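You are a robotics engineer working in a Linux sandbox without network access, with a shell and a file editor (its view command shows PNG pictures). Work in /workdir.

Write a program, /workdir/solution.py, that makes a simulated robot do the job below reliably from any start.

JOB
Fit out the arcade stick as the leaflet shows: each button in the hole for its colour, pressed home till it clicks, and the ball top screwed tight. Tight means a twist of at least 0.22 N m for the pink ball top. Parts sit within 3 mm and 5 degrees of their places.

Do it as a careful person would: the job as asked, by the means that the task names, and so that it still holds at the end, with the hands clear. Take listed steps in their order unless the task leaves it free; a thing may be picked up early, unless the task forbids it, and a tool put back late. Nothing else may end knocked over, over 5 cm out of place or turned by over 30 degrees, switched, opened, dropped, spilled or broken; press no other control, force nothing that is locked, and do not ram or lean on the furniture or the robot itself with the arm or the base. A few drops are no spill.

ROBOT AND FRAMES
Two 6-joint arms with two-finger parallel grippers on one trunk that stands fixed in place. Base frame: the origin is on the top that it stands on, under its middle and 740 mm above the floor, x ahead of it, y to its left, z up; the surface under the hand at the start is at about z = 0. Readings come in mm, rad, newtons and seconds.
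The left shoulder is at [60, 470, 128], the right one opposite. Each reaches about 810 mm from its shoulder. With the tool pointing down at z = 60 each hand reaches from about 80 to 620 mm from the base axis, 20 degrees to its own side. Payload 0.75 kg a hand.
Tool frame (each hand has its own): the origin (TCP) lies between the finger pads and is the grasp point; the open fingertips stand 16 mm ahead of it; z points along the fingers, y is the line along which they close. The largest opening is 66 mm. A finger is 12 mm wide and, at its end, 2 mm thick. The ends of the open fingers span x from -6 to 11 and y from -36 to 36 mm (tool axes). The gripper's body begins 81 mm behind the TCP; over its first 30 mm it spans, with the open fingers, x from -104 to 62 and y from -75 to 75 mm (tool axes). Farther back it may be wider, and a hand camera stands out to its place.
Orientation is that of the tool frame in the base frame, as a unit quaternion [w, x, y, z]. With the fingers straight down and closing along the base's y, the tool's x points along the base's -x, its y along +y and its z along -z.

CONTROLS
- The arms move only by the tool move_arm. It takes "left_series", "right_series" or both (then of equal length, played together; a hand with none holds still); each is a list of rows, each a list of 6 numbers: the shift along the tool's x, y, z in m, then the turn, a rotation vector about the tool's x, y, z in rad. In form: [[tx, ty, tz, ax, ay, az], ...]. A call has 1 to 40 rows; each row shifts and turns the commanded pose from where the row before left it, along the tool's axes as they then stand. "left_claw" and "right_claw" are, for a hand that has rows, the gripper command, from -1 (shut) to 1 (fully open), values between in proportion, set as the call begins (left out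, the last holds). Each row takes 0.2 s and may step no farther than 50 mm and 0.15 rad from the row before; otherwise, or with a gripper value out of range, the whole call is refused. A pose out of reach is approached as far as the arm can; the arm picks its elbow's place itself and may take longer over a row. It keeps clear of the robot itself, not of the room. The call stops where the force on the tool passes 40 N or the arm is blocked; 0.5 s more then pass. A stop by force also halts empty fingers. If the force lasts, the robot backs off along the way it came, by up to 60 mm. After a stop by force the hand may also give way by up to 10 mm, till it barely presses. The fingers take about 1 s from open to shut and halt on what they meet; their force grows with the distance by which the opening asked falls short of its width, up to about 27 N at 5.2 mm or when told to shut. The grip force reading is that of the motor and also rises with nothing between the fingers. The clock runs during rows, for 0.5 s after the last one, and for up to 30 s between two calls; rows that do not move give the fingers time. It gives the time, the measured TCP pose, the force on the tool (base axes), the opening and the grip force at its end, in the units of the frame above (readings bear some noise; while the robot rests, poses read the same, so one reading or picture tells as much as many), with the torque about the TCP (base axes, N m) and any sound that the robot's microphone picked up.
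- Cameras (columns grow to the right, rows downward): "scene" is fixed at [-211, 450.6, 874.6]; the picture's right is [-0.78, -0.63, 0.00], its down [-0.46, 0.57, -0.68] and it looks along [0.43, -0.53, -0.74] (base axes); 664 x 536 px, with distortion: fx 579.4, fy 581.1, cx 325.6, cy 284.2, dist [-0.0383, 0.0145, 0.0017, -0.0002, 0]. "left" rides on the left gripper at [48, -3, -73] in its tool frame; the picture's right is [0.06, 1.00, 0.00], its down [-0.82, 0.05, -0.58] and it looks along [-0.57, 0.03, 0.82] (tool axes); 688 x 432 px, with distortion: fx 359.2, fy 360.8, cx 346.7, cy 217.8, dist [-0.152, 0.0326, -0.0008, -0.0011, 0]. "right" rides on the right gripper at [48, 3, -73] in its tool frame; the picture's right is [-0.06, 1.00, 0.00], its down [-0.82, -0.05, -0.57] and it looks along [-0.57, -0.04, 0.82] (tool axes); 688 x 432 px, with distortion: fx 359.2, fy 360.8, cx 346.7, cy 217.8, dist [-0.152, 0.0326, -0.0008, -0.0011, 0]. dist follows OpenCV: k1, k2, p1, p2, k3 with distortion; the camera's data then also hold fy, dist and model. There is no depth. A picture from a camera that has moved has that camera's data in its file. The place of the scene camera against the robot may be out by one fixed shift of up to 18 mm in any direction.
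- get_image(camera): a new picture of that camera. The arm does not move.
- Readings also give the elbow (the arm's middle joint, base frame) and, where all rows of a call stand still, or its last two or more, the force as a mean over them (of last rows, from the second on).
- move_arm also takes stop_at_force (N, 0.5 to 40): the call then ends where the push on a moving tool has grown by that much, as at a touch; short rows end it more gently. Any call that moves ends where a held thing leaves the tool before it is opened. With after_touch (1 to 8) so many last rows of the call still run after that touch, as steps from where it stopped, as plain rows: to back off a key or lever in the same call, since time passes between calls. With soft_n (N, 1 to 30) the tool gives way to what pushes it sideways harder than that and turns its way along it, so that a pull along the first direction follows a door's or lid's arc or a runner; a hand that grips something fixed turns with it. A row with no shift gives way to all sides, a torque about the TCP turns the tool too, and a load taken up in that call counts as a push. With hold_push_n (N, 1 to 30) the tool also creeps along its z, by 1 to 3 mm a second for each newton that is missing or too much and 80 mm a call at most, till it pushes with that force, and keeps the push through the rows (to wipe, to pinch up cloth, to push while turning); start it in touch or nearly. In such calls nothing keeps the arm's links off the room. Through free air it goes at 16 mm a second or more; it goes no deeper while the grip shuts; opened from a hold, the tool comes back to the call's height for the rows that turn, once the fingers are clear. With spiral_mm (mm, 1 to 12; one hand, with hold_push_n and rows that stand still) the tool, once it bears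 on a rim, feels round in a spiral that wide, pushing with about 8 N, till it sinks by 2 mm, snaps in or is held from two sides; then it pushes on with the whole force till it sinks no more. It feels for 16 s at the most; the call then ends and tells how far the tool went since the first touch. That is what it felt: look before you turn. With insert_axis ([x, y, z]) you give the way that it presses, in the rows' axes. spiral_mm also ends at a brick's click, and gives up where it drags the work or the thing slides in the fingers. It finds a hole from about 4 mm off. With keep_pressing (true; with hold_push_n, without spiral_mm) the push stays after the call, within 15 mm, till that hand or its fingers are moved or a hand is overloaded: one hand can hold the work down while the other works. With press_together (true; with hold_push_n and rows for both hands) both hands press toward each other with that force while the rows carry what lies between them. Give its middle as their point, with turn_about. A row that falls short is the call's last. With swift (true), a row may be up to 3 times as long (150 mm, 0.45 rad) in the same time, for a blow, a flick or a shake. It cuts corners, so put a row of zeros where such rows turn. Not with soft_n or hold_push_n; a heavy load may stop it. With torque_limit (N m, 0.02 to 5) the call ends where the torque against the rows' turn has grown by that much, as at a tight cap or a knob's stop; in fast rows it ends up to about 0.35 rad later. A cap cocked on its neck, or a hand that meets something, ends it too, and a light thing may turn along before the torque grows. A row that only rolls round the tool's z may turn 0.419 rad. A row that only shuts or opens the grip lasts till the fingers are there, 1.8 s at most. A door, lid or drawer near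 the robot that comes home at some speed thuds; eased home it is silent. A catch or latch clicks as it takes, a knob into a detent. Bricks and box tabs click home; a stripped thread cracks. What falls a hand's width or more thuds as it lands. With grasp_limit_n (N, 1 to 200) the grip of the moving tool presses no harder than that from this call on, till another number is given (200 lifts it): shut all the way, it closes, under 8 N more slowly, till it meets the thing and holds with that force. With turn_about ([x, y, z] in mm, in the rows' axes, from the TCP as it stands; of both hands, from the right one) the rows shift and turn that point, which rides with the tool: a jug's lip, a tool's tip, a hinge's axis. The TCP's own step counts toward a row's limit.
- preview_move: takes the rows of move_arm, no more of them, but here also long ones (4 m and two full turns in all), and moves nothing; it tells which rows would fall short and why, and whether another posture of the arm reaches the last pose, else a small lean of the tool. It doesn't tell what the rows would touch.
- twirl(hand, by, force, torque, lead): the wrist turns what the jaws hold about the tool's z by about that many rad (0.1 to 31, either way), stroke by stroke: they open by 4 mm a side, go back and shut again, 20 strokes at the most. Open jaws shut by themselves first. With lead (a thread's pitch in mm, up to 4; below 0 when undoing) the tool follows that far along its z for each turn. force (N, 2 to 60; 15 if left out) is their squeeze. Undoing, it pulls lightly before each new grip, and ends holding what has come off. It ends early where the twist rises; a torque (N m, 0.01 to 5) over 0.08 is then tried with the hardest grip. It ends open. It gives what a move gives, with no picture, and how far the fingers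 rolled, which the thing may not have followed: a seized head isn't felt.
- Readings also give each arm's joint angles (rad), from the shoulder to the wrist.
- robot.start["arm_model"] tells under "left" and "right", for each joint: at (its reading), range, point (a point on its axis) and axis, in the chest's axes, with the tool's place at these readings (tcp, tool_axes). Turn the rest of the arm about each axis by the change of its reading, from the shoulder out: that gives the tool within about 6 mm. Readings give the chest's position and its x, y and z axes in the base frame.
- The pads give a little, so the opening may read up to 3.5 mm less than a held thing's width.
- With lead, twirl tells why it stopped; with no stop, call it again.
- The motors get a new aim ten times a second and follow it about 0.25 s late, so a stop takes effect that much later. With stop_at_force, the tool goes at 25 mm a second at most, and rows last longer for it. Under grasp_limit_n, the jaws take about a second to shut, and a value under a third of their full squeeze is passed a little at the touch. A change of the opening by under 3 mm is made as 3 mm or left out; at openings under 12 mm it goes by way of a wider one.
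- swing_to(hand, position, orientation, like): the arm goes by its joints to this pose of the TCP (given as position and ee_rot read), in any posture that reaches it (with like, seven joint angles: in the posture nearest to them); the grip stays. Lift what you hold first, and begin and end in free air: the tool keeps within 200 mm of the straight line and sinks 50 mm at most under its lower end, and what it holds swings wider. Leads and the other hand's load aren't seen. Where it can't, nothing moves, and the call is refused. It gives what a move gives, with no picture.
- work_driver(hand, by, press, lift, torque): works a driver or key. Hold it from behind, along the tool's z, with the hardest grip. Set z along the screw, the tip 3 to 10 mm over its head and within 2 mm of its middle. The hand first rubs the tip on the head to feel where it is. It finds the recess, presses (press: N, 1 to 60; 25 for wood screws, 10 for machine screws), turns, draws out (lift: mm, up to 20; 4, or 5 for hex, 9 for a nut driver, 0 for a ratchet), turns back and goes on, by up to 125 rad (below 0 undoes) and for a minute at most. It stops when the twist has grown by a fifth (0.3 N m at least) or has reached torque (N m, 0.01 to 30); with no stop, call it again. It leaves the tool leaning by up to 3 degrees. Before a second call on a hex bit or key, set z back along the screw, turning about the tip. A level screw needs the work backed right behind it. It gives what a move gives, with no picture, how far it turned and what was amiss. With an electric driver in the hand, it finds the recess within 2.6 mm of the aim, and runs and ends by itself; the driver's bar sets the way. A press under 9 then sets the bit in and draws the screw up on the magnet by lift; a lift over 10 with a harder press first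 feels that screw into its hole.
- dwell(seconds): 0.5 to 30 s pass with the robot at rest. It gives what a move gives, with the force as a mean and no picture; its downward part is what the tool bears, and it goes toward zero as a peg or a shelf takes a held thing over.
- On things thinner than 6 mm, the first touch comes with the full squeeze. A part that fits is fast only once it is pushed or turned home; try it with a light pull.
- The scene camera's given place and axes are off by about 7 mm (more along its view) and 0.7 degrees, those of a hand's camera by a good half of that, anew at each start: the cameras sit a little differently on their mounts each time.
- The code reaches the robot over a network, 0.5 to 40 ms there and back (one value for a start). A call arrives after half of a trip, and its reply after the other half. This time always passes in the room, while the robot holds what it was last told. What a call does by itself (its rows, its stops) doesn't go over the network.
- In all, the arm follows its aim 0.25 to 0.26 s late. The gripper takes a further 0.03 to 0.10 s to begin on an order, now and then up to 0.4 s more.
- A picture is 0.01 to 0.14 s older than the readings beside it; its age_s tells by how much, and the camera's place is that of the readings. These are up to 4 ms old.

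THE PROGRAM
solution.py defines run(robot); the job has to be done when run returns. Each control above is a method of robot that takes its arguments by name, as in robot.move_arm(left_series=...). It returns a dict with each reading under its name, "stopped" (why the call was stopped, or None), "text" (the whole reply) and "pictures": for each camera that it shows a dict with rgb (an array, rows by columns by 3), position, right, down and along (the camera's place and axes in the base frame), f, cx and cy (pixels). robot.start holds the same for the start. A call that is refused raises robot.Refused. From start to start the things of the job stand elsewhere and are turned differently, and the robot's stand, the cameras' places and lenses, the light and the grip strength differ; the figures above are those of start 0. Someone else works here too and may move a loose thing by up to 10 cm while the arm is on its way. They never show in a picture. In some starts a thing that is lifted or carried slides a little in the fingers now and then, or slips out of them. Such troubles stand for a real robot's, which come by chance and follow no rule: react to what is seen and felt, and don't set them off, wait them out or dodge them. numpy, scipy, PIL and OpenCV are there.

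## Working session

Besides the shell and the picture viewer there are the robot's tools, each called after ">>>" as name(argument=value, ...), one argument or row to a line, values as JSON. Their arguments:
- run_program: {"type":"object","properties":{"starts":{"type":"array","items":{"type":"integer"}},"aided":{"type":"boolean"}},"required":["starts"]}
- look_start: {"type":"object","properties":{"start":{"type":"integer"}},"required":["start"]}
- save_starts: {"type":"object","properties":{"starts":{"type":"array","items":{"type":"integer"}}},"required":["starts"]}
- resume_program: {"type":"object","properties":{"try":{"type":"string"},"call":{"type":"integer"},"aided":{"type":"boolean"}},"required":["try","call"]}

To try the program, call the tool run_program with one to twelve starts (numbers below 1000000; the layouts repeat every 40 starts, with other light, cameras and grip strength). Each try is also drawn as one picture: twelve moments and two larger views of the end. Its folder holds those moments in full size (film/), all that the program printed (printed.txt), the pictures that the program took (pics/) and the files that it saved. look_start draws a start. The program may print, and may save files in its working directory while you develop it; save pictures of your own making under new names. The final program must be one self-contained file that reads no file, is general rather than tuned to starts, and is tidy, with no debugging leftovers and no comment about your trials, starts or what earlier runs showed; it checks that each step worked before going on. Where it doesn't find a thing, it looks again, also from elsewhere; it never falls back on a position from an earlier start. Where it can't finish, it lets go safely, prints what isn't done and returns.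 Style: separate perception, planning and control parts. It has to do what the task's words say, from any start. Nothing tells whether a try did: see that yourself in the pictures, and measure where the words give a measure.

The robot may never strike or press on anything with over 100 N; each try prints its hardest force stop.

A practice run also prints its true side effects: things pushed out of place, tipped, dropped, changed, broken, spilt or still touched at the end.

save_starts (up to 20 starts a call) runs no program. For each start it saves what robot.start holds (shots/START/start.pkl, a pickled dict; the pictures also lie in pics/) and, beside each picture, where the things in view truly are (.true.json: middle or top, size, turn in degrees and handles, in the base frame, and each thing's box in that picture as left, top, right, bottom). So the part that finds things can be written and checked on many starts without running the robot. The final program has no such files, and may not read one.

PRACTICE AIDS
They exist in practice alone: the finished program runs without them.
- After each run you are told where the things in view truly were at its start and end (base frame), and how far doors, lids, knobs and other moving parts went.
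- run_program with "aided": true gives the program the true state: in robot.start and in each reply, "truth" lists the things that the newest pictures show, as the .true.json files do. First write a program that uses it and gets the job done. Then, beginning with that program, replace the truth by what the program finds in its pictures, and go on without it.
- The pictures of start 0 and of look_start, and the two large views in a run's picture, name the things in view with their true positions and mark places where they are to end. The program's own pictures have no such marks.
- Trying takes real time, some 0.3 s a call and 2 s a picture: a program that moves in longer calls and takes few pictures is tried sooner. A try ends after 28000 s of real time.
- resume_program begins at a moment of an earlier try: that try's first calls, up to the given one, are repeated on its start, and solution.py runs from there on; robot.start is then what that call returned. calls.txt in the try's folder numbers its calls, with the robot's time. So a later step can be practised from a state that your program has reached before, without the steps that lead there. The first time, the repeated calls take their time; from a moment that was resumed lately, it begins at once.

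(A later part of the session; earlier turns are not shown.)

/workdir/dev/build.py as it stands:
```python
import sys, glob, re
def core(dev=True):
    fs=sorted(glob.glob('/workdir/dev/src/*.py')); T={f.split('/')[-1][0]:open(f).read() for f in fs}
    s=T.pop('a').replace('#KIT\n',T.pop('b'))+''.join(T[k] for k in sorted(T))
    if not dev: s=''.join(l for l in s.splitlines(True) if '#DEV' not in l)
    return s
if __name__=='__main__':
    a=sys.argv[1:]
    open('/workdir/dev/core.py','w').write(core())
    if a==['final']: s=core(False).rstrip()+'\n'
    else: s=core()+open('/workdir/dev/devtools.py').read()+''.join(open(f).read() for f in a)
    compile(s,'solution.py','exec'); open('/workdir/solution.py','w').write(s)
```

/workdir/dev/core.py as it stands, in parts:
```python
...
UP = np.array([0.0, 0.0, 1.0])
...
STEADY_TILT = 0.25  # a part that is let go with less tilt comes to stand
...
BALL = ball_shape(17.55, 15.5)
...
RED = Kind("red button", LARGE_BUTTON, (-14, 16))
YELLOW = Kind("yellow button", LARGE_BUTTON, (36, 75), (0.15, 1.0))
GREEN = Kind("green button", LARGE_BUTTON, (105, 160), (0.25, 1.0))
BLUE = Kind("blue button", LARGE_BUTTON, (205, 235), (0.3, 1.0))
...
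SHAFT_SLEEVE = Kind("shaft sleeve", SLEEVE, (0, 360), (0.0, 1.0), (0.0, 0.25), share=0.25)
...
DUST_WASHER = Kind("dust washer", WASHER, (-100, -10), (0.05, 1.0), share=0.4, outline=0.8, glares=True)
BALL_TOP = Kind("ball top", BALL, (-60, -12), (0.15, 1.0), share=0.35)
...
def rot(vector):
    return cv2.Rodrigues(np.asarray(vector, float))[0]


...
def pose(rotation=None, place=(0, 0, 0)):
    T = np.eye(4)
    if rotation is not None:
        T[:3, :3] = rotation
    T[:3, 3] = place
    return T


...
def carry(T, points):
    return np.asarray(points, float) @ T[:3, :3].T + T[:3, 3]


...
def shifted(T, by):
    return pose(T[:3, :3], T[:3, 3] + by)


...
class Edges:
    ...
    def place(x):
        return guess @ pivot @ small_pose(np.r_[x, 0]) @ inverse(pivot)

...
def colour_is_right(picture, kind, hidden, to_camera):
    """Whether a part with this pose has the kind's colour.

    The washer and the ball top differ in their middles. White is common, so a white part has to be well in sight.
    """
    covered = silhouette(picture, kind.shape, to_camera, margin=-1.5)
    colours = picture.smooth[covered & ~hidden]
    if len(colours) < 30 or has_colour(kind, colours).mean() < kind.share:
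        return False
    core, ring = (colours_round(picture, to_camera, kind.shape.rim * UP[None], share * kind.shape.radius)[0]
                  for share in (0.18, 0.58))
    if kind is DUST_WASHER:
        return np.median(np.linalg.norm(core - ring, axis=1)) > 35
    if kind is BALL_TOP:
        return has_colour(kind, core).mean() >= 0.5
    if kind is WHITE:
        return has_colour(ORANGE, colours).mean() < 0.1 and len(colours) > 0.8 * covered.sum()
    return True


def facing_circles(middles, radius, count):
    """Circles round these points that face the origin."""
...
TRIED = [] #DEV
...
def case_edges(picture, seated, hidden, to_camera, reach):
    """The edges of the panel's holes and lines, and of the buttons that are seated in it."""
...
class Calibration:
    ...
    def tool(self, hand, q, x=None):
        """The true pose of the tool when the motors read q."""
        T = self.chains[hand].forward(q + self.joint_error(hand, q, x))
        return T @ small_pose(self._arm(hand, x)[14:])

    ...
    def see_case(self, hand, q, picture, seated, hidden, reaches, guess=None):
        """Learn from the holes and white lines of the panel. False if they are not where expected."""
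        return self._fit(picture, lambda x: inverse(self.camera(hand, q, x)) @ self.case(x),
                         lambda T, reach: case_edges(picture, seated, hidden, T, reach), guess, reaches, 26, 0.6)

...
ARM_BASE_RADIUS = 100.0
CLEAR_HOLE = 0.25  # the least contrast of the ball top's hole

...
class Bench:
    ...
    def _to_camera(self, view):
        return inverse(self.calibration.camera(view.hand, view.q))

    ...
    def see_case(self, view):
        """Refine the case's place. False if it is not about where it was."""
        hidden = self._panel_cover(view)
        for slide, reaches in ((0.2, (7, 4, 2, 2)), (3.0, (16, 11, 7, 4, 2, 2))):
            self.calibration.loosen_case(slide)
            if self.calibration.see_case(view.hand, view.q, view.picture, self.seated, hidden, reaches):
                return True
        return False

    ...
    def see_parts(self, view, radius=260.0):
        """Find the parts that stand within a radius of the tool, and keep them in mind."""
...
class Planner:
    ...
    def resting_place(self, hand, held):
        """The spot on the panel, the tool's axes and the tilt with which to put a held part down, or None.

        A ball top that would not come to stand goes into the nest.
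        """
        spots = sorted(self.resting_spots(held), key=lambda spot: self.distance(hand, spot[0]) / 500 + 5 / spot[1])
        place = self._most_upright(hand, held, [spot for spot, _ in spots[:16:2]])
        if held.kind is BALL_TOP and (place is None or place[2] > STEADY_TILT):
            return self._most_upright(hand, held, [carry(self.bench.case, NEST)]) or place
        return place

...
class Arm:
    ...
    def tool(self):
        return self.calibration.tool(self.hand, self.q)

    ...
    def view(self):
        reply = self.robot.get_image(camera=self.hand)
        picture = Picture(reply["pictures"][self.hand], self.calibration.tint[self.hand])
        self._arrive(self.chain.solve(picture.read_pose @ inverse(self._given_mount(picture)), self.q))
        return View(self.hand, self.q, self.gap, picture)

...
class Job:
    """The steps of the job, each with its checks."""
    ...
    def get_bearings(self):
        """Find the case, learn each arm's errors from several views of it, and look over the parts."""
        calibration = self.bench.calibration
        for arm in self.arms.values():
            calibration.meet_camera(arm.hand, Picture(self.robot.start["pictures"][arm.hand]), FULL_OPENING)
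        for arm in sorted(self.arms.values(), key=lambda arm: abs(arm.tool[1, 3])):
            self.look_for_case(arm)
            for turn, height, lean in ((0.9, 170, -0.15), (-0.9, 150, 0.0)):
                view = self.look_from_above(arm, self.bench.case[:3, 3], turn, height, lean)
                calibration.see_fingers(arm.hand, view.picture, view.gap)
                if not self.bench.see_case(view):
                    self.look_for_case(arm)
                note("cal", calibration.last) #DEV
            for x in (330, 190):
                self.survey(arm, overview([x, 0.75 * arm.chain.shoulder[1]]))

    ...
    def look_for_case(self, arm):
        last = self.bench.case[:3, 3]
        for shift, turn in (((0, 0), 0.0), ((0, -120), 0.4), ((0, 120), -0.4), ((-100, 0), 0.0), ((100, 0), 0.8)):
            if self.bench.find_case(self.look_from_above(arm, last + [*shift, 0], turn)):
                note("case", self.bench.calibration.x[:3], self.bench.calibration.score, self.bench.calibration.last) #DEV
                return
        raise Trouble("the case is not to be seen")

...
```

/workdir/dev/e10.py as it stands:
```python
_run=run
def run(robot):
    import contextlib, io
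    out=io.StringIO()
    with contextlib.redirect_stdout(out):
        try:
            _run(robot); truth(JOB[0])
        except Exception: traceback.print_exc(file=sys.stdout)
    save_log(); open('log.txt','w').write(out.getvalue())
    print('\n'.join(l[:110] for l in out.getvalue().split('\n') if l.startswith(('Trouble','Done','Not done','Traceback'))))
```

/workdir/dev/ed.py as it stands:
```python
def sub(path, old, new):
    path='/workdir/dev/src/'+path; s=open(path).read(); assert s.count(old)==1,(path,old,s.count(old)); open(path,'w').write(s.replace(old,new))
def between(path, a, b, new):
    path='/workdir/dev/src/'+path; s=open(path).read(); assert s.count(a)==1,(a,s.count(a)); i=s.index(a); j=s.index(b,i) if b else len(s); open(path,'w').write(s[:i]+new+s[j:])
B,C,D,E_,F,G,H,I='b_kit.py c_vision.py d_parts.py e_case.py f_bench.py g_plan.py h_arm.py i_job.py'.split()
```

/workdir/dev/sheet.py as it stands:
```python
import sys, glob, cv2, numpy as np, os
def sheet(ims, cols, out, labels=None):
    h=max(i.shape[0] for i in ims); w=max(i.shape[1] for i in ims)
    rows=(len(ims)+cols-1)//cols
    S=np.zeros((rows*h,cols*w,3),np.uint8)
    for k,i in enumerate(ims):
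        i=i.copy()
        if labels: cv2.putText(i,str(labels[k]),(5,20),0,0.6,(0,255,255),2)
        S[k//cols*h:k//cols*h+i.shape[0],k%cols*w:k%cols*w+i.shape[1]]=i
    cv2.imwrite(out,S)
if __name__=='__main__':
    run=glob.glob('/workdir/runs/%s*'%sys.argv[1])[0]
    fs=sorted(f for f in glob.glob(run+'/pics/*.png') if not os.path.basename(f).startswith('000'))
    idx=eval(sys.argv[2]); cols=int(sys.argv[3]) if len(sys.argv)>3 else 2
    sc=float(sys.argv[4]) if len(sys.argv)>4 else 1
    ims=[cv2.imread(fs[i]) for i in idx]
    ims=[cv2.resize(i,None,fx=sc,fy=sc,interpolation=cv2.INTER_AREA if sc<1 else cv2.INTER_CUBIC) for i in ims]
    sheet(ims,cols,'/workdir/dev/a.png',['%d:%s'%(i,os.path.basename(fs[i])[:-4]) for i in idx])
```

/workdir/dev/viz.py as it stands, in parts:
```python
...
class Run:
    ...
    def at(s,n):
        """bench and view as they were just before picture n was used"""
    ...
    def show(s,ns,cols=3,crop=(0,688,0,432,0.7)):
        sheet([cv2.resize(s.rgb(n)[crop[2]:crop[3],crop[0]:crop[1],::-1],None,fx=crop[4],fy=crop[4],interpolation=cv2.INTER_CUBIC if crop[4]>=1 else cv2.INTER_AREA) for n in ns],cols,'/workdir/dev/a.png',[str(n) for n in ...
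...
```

```bash
cd /workdir/dev && python3 - <<'EOF'
from ed import *
sub(G,'''        A ball top that would not come to stand goes into the nest.''','''        A ball top that might not come to stand goes into the nest.''')
sub(G,'''(place is None or place[2] > STEADY_TILT):''','''(place is None or place[2] > STEADY_TILT or not held.sure):''')
EOF
cat > e19.py <<'EOF'
LEAFLET=((YELLOW,4),(GREEN,5),(BLUE,8),(RED,9),(SHAFT_SLEEVE,None),(DUST_WASHER,None),(BALL_TOP,None))
_put=Job.put_on_shaft
STATE={}
def put_on_shaft(J,arm):
    held=J.bench.held[arm.hand]
    if held.kind is BALL_TOP and not STATE:
        rng=np.random.default_rng(int(J.robot.start['right_position'][0]*10)); STATE['done']=1
        a=rng.choice([6,9,12,16,20])*rng.choice([-1,1])
        c=carry(held.pose,BALL.rim*UP); held.pose=pose(rot([0,np.radians(a),0]),c)@shifted(held.pose,-c)
        print('Trouble: (test) ball turned by',a)
    return _put(J,arm)
Job.put_on_shaft=put_on_shaft
EOF
cat e10.py >> e19.py; cd .. && python3 dev/build.py dev/e19.py
```

```text
(no output)
```

>>> run_program(
  starts=[249,250,251,252,253,254],
)

```text
start 249: the program ran to its end; ended at 770 s after 386 calls; force stops 0; side effects: none; picture: runs/048_start249/film.png
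truly, at the start (base frame, mm): arcade stick case middle [259.0, -119.0, 44.0], turned -167.0 degrees; shaft sleeve middle [330.0, 121.0, 17.0], turned -77.0 degrees; dust washer middle [314.0, 194.0, 17.0], turned -77.0 degrees; red arcade button middle [294.0, -420.0, 18.0], turned -89.0 degrees; yellow arcade button middle [218.0, -346.0, 18.0], turned -89.0 degrees; green arcade button middle [369.0, -419.0, 18.0], turned -89.0 degrees; blue arcade button middle [220.0, -496.0, 18.0], turned -89.0 degrees; yellow arcade button middle [295.0, -495.0, 18.0], turned -89.0 degrees; blue arcade button middle [368.0, -344.0, 18.0], turned -89.0 degrees; red arcade button middle [219.0, -421.0, 18.0], turned -89.0 degrees; green arcade button middle [293.0, -345.0, 18.0], turned -89.0 degrees; small white button middle [216.0, 172.0, 18.0], turned -77.0 degrees; small orange button middle [233.0, 99.0, 18.0], turned -77.0 degrees; small white button middle [200.0, 245.0, 18.0], turned -77.0 degrees; pink ball top middle [297.0, 267.0, 20.0], turned -77.0 degrees; purple t-shirt middle [592.0, 388.0, 44.0], its own corners (two of the hem, then the upper outer ends) [[498.0, 380.0, 3.0], [602.0, 406.0, 2.0], [511.0, 259.0, 12.0], [523.0, 447.0, 1.0]], the middle of its top edge [702.0, 356.0, 5.0], 12% lying open
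truly, at the end (base frame, mm): arcade stick case middle [259.0, -120.0, 44.0], turned -167.0 degrees; shaft sleeve middle [339.0, -93.0, 66.0], turned -149.0 degrees; dust washer middle [340.0, -93.0, 55.0], turned -104.0 degrees; red arcade button middle [191.0, -104.0, 48.0], turned -13.0 degrees; yellow arcade button middle [218.0, -346.0, 18.0], turned -89.0 degrees; green arcade button middle [200.0, -143.0, 48.0], turned -34.0 degrees; blue arcade button middle [227.0, -95.0, 48.0], turned -13.0 degrees; yellow arcade button middle [236.0, -134.0, 48.0], turned -17.0 degrees; blue arcade button middle [368.0, -344.0, 18.0], turned -89.0 degrees; red arcade button middle [219.0, -421.0, 18.0], turned -89.0 degrees; green arcade button middle [293.0, -345.0, 18.0], turned -89.0 degrees; small white button middle [213.0, 176.0, 18.0], turned -77.0 degrees; small orange button middle [230.0, 103.0, 18.0], turned -77.0 degrees; small white button middle [196.0, 249.0, 18.0], turned -77.0 degrees; pink ball top middle [340.0, -93.0, 95.0], turned -143.0 degrees; white button tray middle [309.0, -425.0, 6.0], turned -89.0 degrees
Trouble: (test) ball turned by -20
Trouble: the ball top does not go in
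Done: all buttons have clicked home and the ball top is tight.

start 250: the program ran to its end; ended at 767 s after 384 calls; force stops 0; side effects: none; picture: runs/048_start250/film.png
truly, at the start (base frame, mm): arcade stick case middle [258.0, -161.0, 44.0], turned 152.0 degrees; shaft sleeve middle [350.0, 74.0, 17.0], turned -85.0 degrees; dust washer middle [344.0, 148.0, 17.0], turned -85.0 degrees; red arcade button middle [287.0, -454.0, 18.0], turned 91.0 degrees; yellow arcade button middle [225.0, -380.0, 18.0], turned -90.0 degrees; green arcade button middle [375.0, -455.0, 18.0], turned -90.0 degrees; blue arcade button middle [225.0, -530.0, 18.0], turned -90.0 degrees; yellow arcade button middle [300.0, -530.0, 18.0], turned -90.0 degrees; blue arcade button middle [375.0, -380.0, 18.0], turned -90.0 degrees; red arcade button middle [225.0, -455.0, 18.0], turned -90.0 degrees; green arcade button middle [300.0, -380.0, 18.0], turned -90.0 degrees; small white button middle [244.0, 140.0, 18.0], turned -85.0 degrees; small orange button middle [250.0, 66.0, 18.0], turned -85.0 degrees; small white button middle [238.0, 215.0, 18.0], turned -85.0 degrees; pink ball top middle [338.0, 223.0, 20.0], turned -85.0 degrees; purple t-shirt middle [592.0, 338.0, 44.0], its own corners (two of the hem, then the upper outer ends) [[498.0, 330.0, 3.0], [602.0, 356.0, 2.0], [511.0, 209.0, 12.0], [523.0, 397.0, 1.0]], the middle of its top edge [702.0, 306.0, 5.0], 12% lying open
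truly, at the end (base frame, mm): arcade stick case middle [258.0, -162.0, 44.0], turned 152.0 degrees; shaft sleeve middle [337.0, -196.0, 66.0], turned -126.0 degrees; dust washer middle [337.0, -195.0, 55.0], turned -113.0 degrees; red arcade button middle [218.0, -106.0, 48.0], turned 155.0 degrees; yellow arcade button middle [225.0, -380.0, 18.0], turned -90.0 degrees; green arcade button middle [199.0, -141.0, 48.0], turned -25.0 degrees; blue arcade button middle [321.0, -529.0, 18.0], turned -90.0 degrees; yellow arcade button middle [232.0, -158.0, 48.0], turned -17.0 degrees; blue arcade button middle [251.0, -123.0, 48.0], turned -41.0 degrees; red arcade button middle [225.0, -455.0, 18.0], turned -90.0 degrees; green arcade button middle [300.0, -380.0, 18.0], turned -90.0 degrees; small white button middle [243.0, 141.0, 18.0], turned -86.0 degrees; small orange button middle [248.0, 66.0, 18.0], turned -86.0 degrees; small white button middle [237.0, 215.0, 18.0], turned -86.0 degrees; pink ball top middle [336.0, -196.0, 95.0], turned -176.0 degrees; white button tray middle [315.0, -460.0, 6.0], turned -90.0 degrees
Trouble: the fingers missed the blue button
Trouble: the shaft sleeve is not where it was
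Trouble: (test) ball turned by 20
Trouble: the ball top does not go in
Done: all buttons have clicked home and the ball top is tight.

start 251: the program ran to its end; ended at 659 s after 331 calls; force stops 0; side effects: none; picture: runs/048_start251/film.png
truly, at the start (base frame, mm): arcade stick case middle [278.0, -47.0, 44.0], turned 2.0 degrees; shaft sleeve middle [311.0, 184.0, 17.0], turned -97.0 degrees; dust washer middle [321.0, 258.0, 17.0], turned -97.0 degrees; red arcade button middle [294.0, -372.0, 18.0], turned -87.0 degrees; yellow arcade button middle [216.0, -301.0, 18.0], turned -87.0 degrees; green arcade button middle [369.0, -368.0, 18.0], turned -87.0 degrees; blue arcade button middle [223.0, -450.0, 18.0], turned -87.0 degrees; yellow arcade button middle [298.0, -447.0, 18.0], turned -87.0 degrees; blue arcade button middle [366.0, -294.0, 18.0], turned -87.0 degrees; red arcade button middle [220.0, -376.0, 18.0], turned -87.0 degrees; green arcade button middle [291.0, -297.0, 18.0], turned -87.0 degrees; small white button middle [221.0, 271.0, 18.0], turned -97.0 degrees; small white button middle [231.0, 346.0, 18.0], turned -97.0 degrees; pink ball top middle [330.0, 333.0, 20.0], turned -97.0 degrees; white button tray middle [310.0, -376.0, 6.0], turned -87.0 degrees; arcade stick leaflet middle [584.0, -50.0, 133.0], turned -88.0 degrees
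truly, at the end (base frame, mm): arcade stick case middle [277.0, -47.0, 44.0], turned 3.0 degrees; dust washer middle [193.0, -60.0, 55.0], turned -143.0 degrees; red arcade button middle [294.0, -372.0, 18.0], turned -87.0 degrees; yellow arcade button middle [302.0, -37.0, 48.0], turned -74.0 degrees; green arcade button middle [339.0, -36.0, 48.0], turned -46.0 degrees; blue arcade button middle [304.0, -77.0, 48.0], turned -34.0 degrees; yellow arcade button middle [298.0, -447.0, 18.0], turned -87.0 degrees; blue arcade button middle [366.0, -294.0, 18.0], turned -87.0 degrees; red arcade button middle [341.0, -76.0, 48.0], turned -67.0 degrees; green arcade button middle [291.0, -297.0, 18.0], turned -87.0 degrees; small white button middle [218.0, 275.0, 18.0], turned -97.0 degrees; small orange button middle [208.0, 200.0, 18.0], turned -97.0 degrees; pink ball top middle [193.0, -59.0, 95.0], turned 82.0 degrees; white button tray middle [310.0, -376.0, 6.0], turned -87.0 degrees; teal lever tray middle [278.0, 267.0, 11.0], turned -98.0 degrees; purple t-shirt middle [592.0, 438.0, 44.0], its own corners (two of the hem, then the upper outer ends) [[498.0, 430.0, 3.0], [602.0, 456.0, 2.0], [511.0, 309.0, 12.0], [523.0, 497.0, 1.0]], the middle of its top edge [702.0, 406.0, 5.0], 12% lying open
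Trouble: (test) ball turned by 20
Trouble: the ball top does not go in
Done: all buttons have clicked home and the ball top is tight.

start 252: the program ran to its end; ended at 751 s after 378 calls; force stops 0; side effects: none; picture: runs/048_start252/film.png
truly, at the start (base frame, mm): arcade stick case middle [271.0, -62.0, 44.0], turned -7.0 degrees; shaft sleeve middle [340.0, 165.0, 17.0], turned -85.0 degrees; dust washer middle [333.0, 240.0, 17.0], turned -85.0 degrees; red arcade button middle [294.0, -371.0, 18.0], turned -89.0 degrees; yellow arcade button middle [219.0, -296.0, 18.0], turned -89.0 degrees; green arcade button middle [369.0, -370.0, 18.0], turned -89.0 degrees; blue arcade button middle [220.0, -446.0, 18.0], turned -89.0 degrees; yellow arcade button middle [295.0, -446.0, 18.0], turned -89.0 degrees; blue arcade button middle [369.0, -295.0, 18.0], turned -89.0 degrees; red arcade button middle [219.0, -371.0, 18.0], turned -89.0 degrees; green arcade button middle [294.0, -296.0, 18.0], turned -89.0 degrees; small white button middle [233.0, 231.0, 18.0], turned -85.0 degrees; small orange button middle [240.0, 157.0, 18.0], turned -85.0 degrees; small white button middle [227.0, 306.0, 18.0], turned -85.0 degrees; pink ball top middle [326.0, 315.0, 20.0], turned -85.0 degrees; white button tray middle [310.0, -375.0, 6.0], turned -89.0 degrees
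truly, at the end (base frame, mm): arcade stick case middle [270.0, -63.0, 44.0], turned -6.0 degrees; shaft sleeve middle [184.0, -63.0, 66.0], turned -93.0 degrees; dust washer middle [183.0, -63.0, 55.0], turned -143.0 degrees; red arcade button middle [294.0, -371.0, 18.0], turned -89.0 degrees; yellow arcade button middle [219.0, -296.0, 18.0], turned -89.0 degrees; green arcade button middle [332.0, -61.0, 48.0], turned -50.0 degrees; blue arcade button middle [220.0, -446.0, 18.0], turned -89.0 degrees; yellow arcade button middle [295.0, -57.0, 48.0], turned -38.0 degrees; blue arcade button middle [291.0, -97.0, 48.0], turned -66.0 degrees; red arcade button middle [328.0, -100.0, 48.0], turned -69.0 degrees; green arcade button middle [294.0, -296.0, 18.0], turned -89.0 degrees; small white button middle [230.0, 234.0, 18.0], turned -85.0 degrees; small orange button middle [237.0, 160.0, 18.0], turned -85.0 degrees; small white button middle [224.0, 309.0, 18.0], turned -85.0 degrees; pink ball top middle [184.0, -63.0, 95.0], turned 57.0 degrees; white button tray middle [309.0, -375.0, 6.0], turned -89.0 degrees
Trouble: (test) ball turned by -9
Trouble: the ball top does not go in
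Done: all buttons have clicked home and the ball top is tight.

start 253: the program ran to its end; ended at 742 s after 372 calls; force stops 0; side effects: none; picture: runs/048_start253/film.png
truly, at the start (base frame, mm): arcade stick case middle [251.0, -55.0, 44.0], turned 161.0 degrees; shaft sleeve middle [344.0, 158.0, 17.0], turned -89.0 degrees; dust washer middle [342.0, 233.0, 17.0], turned -89.0 degrees; red arcade button middle [300.0, -355.0, 18.0], turned -90.0 degrees; yellow arcade button middle [225.0, -280.0, 18.0], turned -90.0 degrees; green arcade button middle [375.0, -355.0, 18.0], turned -90.0 degrees; blue arcade button middle [225.0, -430.0, 18.0], turned -90.0 degrees; yellow arcade button middle [300.0, -430.0, 18.0], turned -90.0 degrees; blue arcade button middle [375.0, -280.0, 18.0], turned -90.0 degrees; red arcade button middle [225.0, -355.0, 18.0], turned -90.0 degrees; green arcade button middle [300.0, -280.0, 18.0], turned -90.0 degrees; small white button middle [242.0, 231.0, 18.0], turned -89.0 degrees; small orange button middle [244.0, 156.0, 18.0], turned -89.0 degrees; small white button middle [241.0, 306.0, 18.0], turned -89.0 degrees; pink ball top middle [341.0, 308.0, 20.0], turned -89.0 degrees; purple t-shirt middle [592.0, 438.0, 44.0], its own corners (two of the hem, then the upper outer ends) [[498.0, 430.0, 3.0], [602.0, 456.0, 2.0], [511.0, 309.0, 12.0], [523.0, 497.0, 1.0]], the middle of its top edge [702.0, 406.0, 5.0], 12% lying open
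truly, at the end (base frame, mm): arcade stick case middle [251.0, -55.0, 44.0], turned 161.0 degrees; shaft sleeve middle [335.0, -75.0, 66.0], turned -120.0 degrees; dust washer middle [335.0, -75.0, 55.0], turned -116.0 degrees; red arcade button middle [203.0, -6.0, 48.0], turned -44.0 degrees; yellow arcade button middle [225.0, -280.0, 18.0], turned -90.0 degrees; green arcade button middle [190.0, -43.0, 48.0], turned -37.0 degrees; blue arcade button middle [225.0, -430.0, 18.0], turned -90.0 degrees; yellow arcade button middle [225.0, -55.0, 48.0], turned -33.0 degrees; blue arcade button middle [238.0, -18.0, 48.0], turned -55.0 degrees; red arcade button middle [265.0, -388.0, 18.0], turned -73.0 degrees; green arcade button middle [300.0, -280.0, 18.0], turned -90.0 degrees; small white button middle [239.0, 235.0, 18.0], turned -89.0 degrees; small orange button middle [241.0, 160.0, 18.0], turned -89.0 degrees; small white button middle [238.0, 310.0, 18.0], turned -89.0 degrees; pink ball top middle [334.0, -75.0, 95.0], turned -151.0 degrees; white button tray middle [315.0, -360.0, 6.0], turned -90.0 degrees
Trouble: the fingers missed the red button
Trouble: (test) ball turned by 9
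Trouble: the ball top does not go in
Done: all buttons have clicked home and the ball top is tight.

start 254: the program ran to its end; ended at 379 s after 167 calls; force stops 0; side effects: none; picture: runs/048_start254/film.png
truly, at the start (base frame, mm): arcade stick case middle [239.0, -107.0, 44.0], turned 98.0 degrees; shaft sleeve middle [336.0, 134.0, 17.0], turned -88.0 degrees; dust washer middle [334.0, 209.0, 17.0], turned -88.0 degrees; red arcade button middle [300.0, -405.0, 18.0], turned -90.0 degrees; yellow arcade button middle [225.0, -330.0, 18.0], turned -90.0 degrees; green arcade button middle [375.0, -405.0, 18.0], turned -90.0 degrees; blue arcade button middle [225.0, -480.0, 18.0], turned -90.0 degrees; yellow arcade button middle [300.0, -480.0, 18.0], turned -90.0 degrees; blue arcade button middle [375.0, -330.0, 18.0], turned -90.0 degrees; red arcade button middle [225.0, -405.0, 18.0], turned -90.0 degrees; green arcade button middle [300.0, -330.0, 18.0], turned -90.0 degrees; small white button middle [234.0, 206.0, 18.0], turned -88.0 degrees; small orange button middle [236.0, 131.0, 18.0], turned -88.0 degrees; small white button middle [232.0, 281.0, 18.0], turned -88.0 degrees; pink ball top middle [332.0, 284.0, 20.0], turned -88.0 degrees; purple t-shirt middle [592.0, 388.0, 44.0], its own corners (two of the hem, then the upper outer ends) [[498.0, 380.0, 3.0], [602.0, 406.0, 2.0], [511.0, 259.0, 12.0], [523.0, 447.0, 1.0]], the middle of its top edge [702.0, 356.0, 5.0], 12% lying open
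truly, at the end (base frame, mm): arcade stick case middle [239.0, -107.0, 44.0], turned 98.0 degrees; shaft sleeve middle [299.0, 12.0, 67.0], turned -95.0 degrees; dust washer middle [333.0, 210.0, 17.0], turned -89.0 degrees; red arcade button middle [300.0, -405.0, 18.0], turned -90.0 degrees; yellow arcade button middle [225.0, -330.0, 18.0], turned -90.0 degrees; green arcade button middle [222.0, -47.0, 48.0], turned -33.0 degrees; blue arcade button middle [225.0, -480.0, 18.0], turned -90.0 degrees; yellow arcade button middle [227.0, -83.0, 48.0], turned -21.0 degrees; blue arcade button middle [266.0, -78.0, 48.0], turned -52.0 degrees; red arcade button middle [261.0, -41.0, 48.0], turned -46.0 degrees; green arcade button middle [300.0, -330.0, 18.0], turned -90.0 degrees; small white button middle [233.0, 207.0, 18.0], turned -88.0 degrees; small orange button middle [235.0, 132.0, 18.0], turned -88.0 degrees; small white button middle [231.0, 282.0, 18.0], turned -88.0 degrees; pink ball top middle [331.0, 285.0, 20.0], turned -89.0 degrees; white button tray middle [315.0, -410.0, 6.0], turned -90.0 degrees
Trouble: the case is not where it was
Trouble: the case is not where it was
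Trouble: the case is not where it was
Trouble: the case is not where it was
Trouble: the case is not where it was
Trouble: the case is not where it was
Trouble: the case is not where it was
Trouble: the case is not where it was
Trouble: the case is not where it was
Trouble: the case is not where it was
Trouble: the case is not where it was
Trouble: the case is not where it was
Not done, as the case is not where it was: shaft sleeve, dust washer, ball top.
```

```bash
cd /workdir && grep -A12 "ROUTE shaft sleeve" runs/048_start254/log.txt | head -24 | cut -c1-200; echo; grep -B4 -A8 "Trouble: the shaft sleeve" runs/048_start250/log.txt | cut -c1-200; cd dev; python3 - <<'EOF'
from viz import *
R=Run('048_start254'); ns=sorted(R.views)[-26:-20]
for n in ns:
    b,v=R.at(n); ok=b.see_case(v); print(n,v.hand,ok,b.calibration.last)
R.show(ns[:4],2)
EOF
```

```text
[102 206s] ROUTE shaft sleeve None left 0.0 [303.71  14.14  54.  ]
[105 217s] hover shaft sleeve [338.4 137.2   3.8] q1.00 moved [ 2.65 -3.14  3.36]
[106 221s] down [-0.35  1.55 -0.4 ]
[107 223s] again [-0.45  0.56 -0.51]
[108 224s] gripped 11.8
[110 228s] carried in hand [ 2.26  0.16 26.46] [-0.34 -0.58] q 0.97 gap 11.8
[112 232s] set down shaft sleeve [302.3  14.5  55.4] q1.00 55.38909667706139 [0.45 0.06 1.4 ]
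[114 234s] ROUTE shaft sleeve None right 0.0 None
[119 250s] case [ 244.66 -105.48    1.71] (0.5637556910514832, True, np.float64(0.9269931628241687)) (463, 484)
Trouble: the case is not where it was
[119 250s] ROUTE shaft sleeve None right 0.0 None
[123 262s] case [ 244.61 -105.47    1.71] (0.5670866966247559, True, np.float64(0.09121200761899598)) (461, 482)
Trouble: the case is not where it was
[123 262s] ROUTE shaft sleeve None right 0.0 None
[127 274s] case [ 244.51 -105.16    1.71] (0.5665491223335266, True, np.float64(0.4695429322934764)) (462, 482)
Trouble: the case is not where it was
[127 274s] ROUTE shaft sleeve None right 0.0 None
[131 285s] case [ 244.57 -105.19    1.71] (0.5627260208129883, True, np.float64(0.05085448622461493)) (459, 482)
Trouble: the case is not where it was
[131 285s] ROUTE shaft sleeve None right 0.0 None
[135 298s] case [ 244.56 -105.21    1.71] (0.5670009851455688, True, np.float64(0.013578209134770338)) (460, 480)
Trouble: the case is not where it was
[135 298s] ROUTE shaft sleeve None right 0.0 None
[139 309s] case [ 244.67 -105.24    1.71] (0.5676485300064087, True, np.float64(0.10503639577669252)) (460, 480)

[109 220s]    << heard: snap
[109 220s] press 12 [-1.87 -0.88 -0.39] [ 0.2  2.7 24.4] 1
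[110 221s] ROUTE shaft sleeve None left 0.0 [193.58 -44.09  54.  ]
[112 226s] toppled? []
Trouble: the shaft sleeve is not where it was
[114 236s] survey left [300. 260. 210.] [ball top [341.9 221.7   4.1] q1.00, small orange button [252.   66.5   5.5] q0.98, small white button [242.3 215.    4.8] q0.94, small white button [247.2 140.
[114 236s] ROUTE shaft sleeve None right 20.0 None
[117 246s] hover shaft sleeve [347.1  73.2   2.2] q0.96 moved [-4.76  1.05 -1.08]
[118 249s] down [0.65 0.44 1.36]
[119 251s] again [0.66 0.76 0.38]
[120 252s] gripped 11.7
[122 257s] carried in hand [ 7.53  0.05 23.32] [-20.07  -0.21] q 0.89 gap 11.7
[126 263s] line up [-0.31  0.24  0.89] tilt 0.7 in hand [ 7.69 -0.   22.84] [-19.68  -0.3 ] q 0.87 (195, 195)
105 left False (0, 0)
110 left True (211, 213)
117 right False (23, 28)
119 right True (460, 479)
121 right False (24, 29)
123 right True (458, 477)
```

View /workdir/dev/a.png

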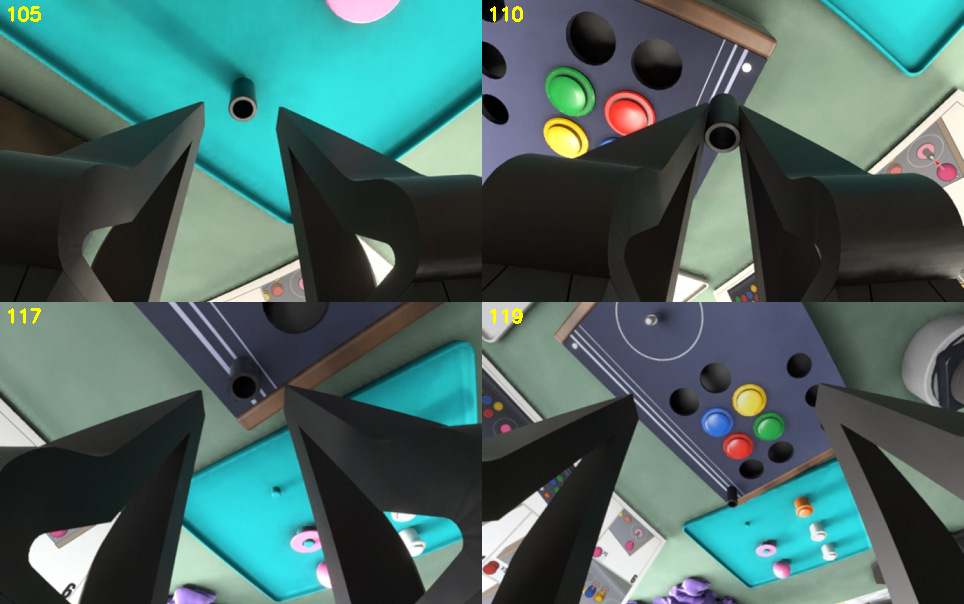

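```bash
cd /workdir && python3 - <<'EOF'
import re,glob,numpy as np,collections
d=collections.defaultdict(list)
for f in glob.glob('runs/04[3-8]*/log.txt')+glob.glob('runs/04[01]*/printed.txt'):
    for l in open(f):
        m=re.match(r'\[\d+ \d+s\] (line up|sunk|to lay down|cal) .*\((\d+), (\d+)\)',l)
        if m: d[m[1]].append((int(m[2]),int(m[3])))
for k,v in d.items():
    v=np.array(v); print(k,len(v),'sought',np.percentile(v[:,1],[0,1,10,50]),'share',np.percentile(v[:,0]/v[:,1],[0,1,10,50]).round(2))
EOF
grep "survey left" runs/048_start250/log.txt | cut -c1-420; cd dev; python3 - <<'EOF'
from viz import *
import core
R=Run('048_start250'); b,v=R.at(112); print([p for p in b.loose if p.kind is SHAFT_SLEEVE]); core.TRIED.clear(); print(b.see_parts(v,130)); print([t for t in core.TRIED if 'sleeve' in t[0]])
R.show([112,114],2)
EOF
```

```text
cal 264 sought [110.   155.26 341.3  417.  ] share [0.93 0.94 0.97 1.  ]
line up 1227 sought [ 45.  56. 104. 186.] share [0.77 0.85 0.91 0.96]
sunk 952 sought [ 47.  54.  88. 171.] share [0.72 0.83 0.9  0.96]
to lay down 31 sought [ 74.   94.7 169.  264. ] share [0.95 0.95 0.96 0.99]
[20 52s] survey left [330.  352.5 210. ] [dust washer [345.  151.   16.6] q1.00, ball top [340.4 224.7   4. ] q1.00, shaft sleeve [322.7 242.8   3.1] q0.78]
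[22 56s] survey left [190.  352.5 210. ] [small white button [245.1 143.3   5.1] q0.97]
[114 236s] survey left [300. 260. 210.] [ball top [341.9 221.7   4.1] q1.00, small orange button [252.   66.5   5.5] q0.98, small white button [242.3 215.    4.8] q0.94, small white button [247.2 140.5   5. ] q0.83, shaft sleeve [351.8  72.1   3.3] q0.75]
[shaft sleeve [322.7 242.8   3.1] q0.00]
[ball top [342.2 219.6   4. ] q1.00]
[('shaft sleeve', array([321.5 , 236.75,   1.46]), np.float64(0.3586034832861385), 0.5096153846153846, True)]
```

View /workdir/dev/a.png

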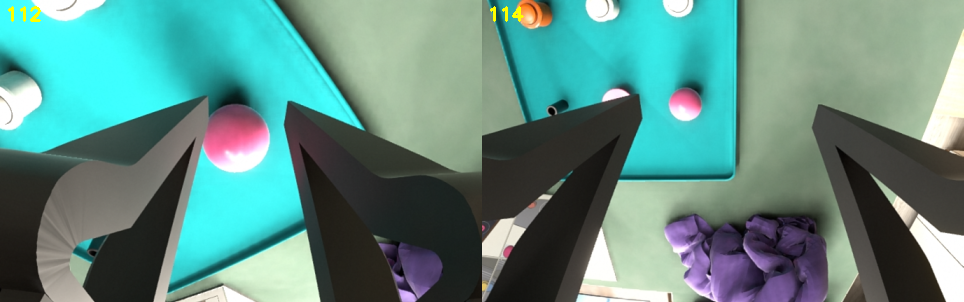

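```bash
cd /workdir/dev && python3 - <<'EOF'
from ed import *
sub(F,'''        """Refine the case's place. False if it is not about where it was."""''','''        """Refine the case's place. False if enough of it should be in view, and it is not about where it was."""''')
sub(F,'''                return True
        return False

    def find_case''','''                return True
        return case_edges(view.picture, self.seated, hidden, self._to_camera(view) @ self.case, 2).sought < FEW_MARKS

    def find_case''')
sub(F,'''CLEAR_HOLE =''','''FEW_MARKS = 44  # fewer points of the panel than these may not tell whether the case has moved
CLEAR_HOLE =''')
sub(I,'''        if not self.bench.see_case(view):
            self.look_for_case(arm)
            raise CaseMoved''','''        if not self.bench.see_case(view):
            self.blocked.append(arm.tool[:3, :3])
            self.look_for_case(arm)
            raise CaseMoved''')
EOF
cd .. && python3 dev/build.py final && python3 dev/lint.py && python3 dev/build.py dev/e10.py && cd dev && python3 - <<'EOF'
from viz import *
R=Run('048_start254')
for n in (117,121):
    b,v=R.at(n); print(n,b.see_case(v),b.see_parts(v,130))
EOF
```

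```text
2347 lines; long: []
unused ['run']
unknown set()
117 True [shaft sleeve [302.1  14.4  55.2] q0.84]
121 True [shaft sleeve [302.   14.   54.5] q0.87]
```

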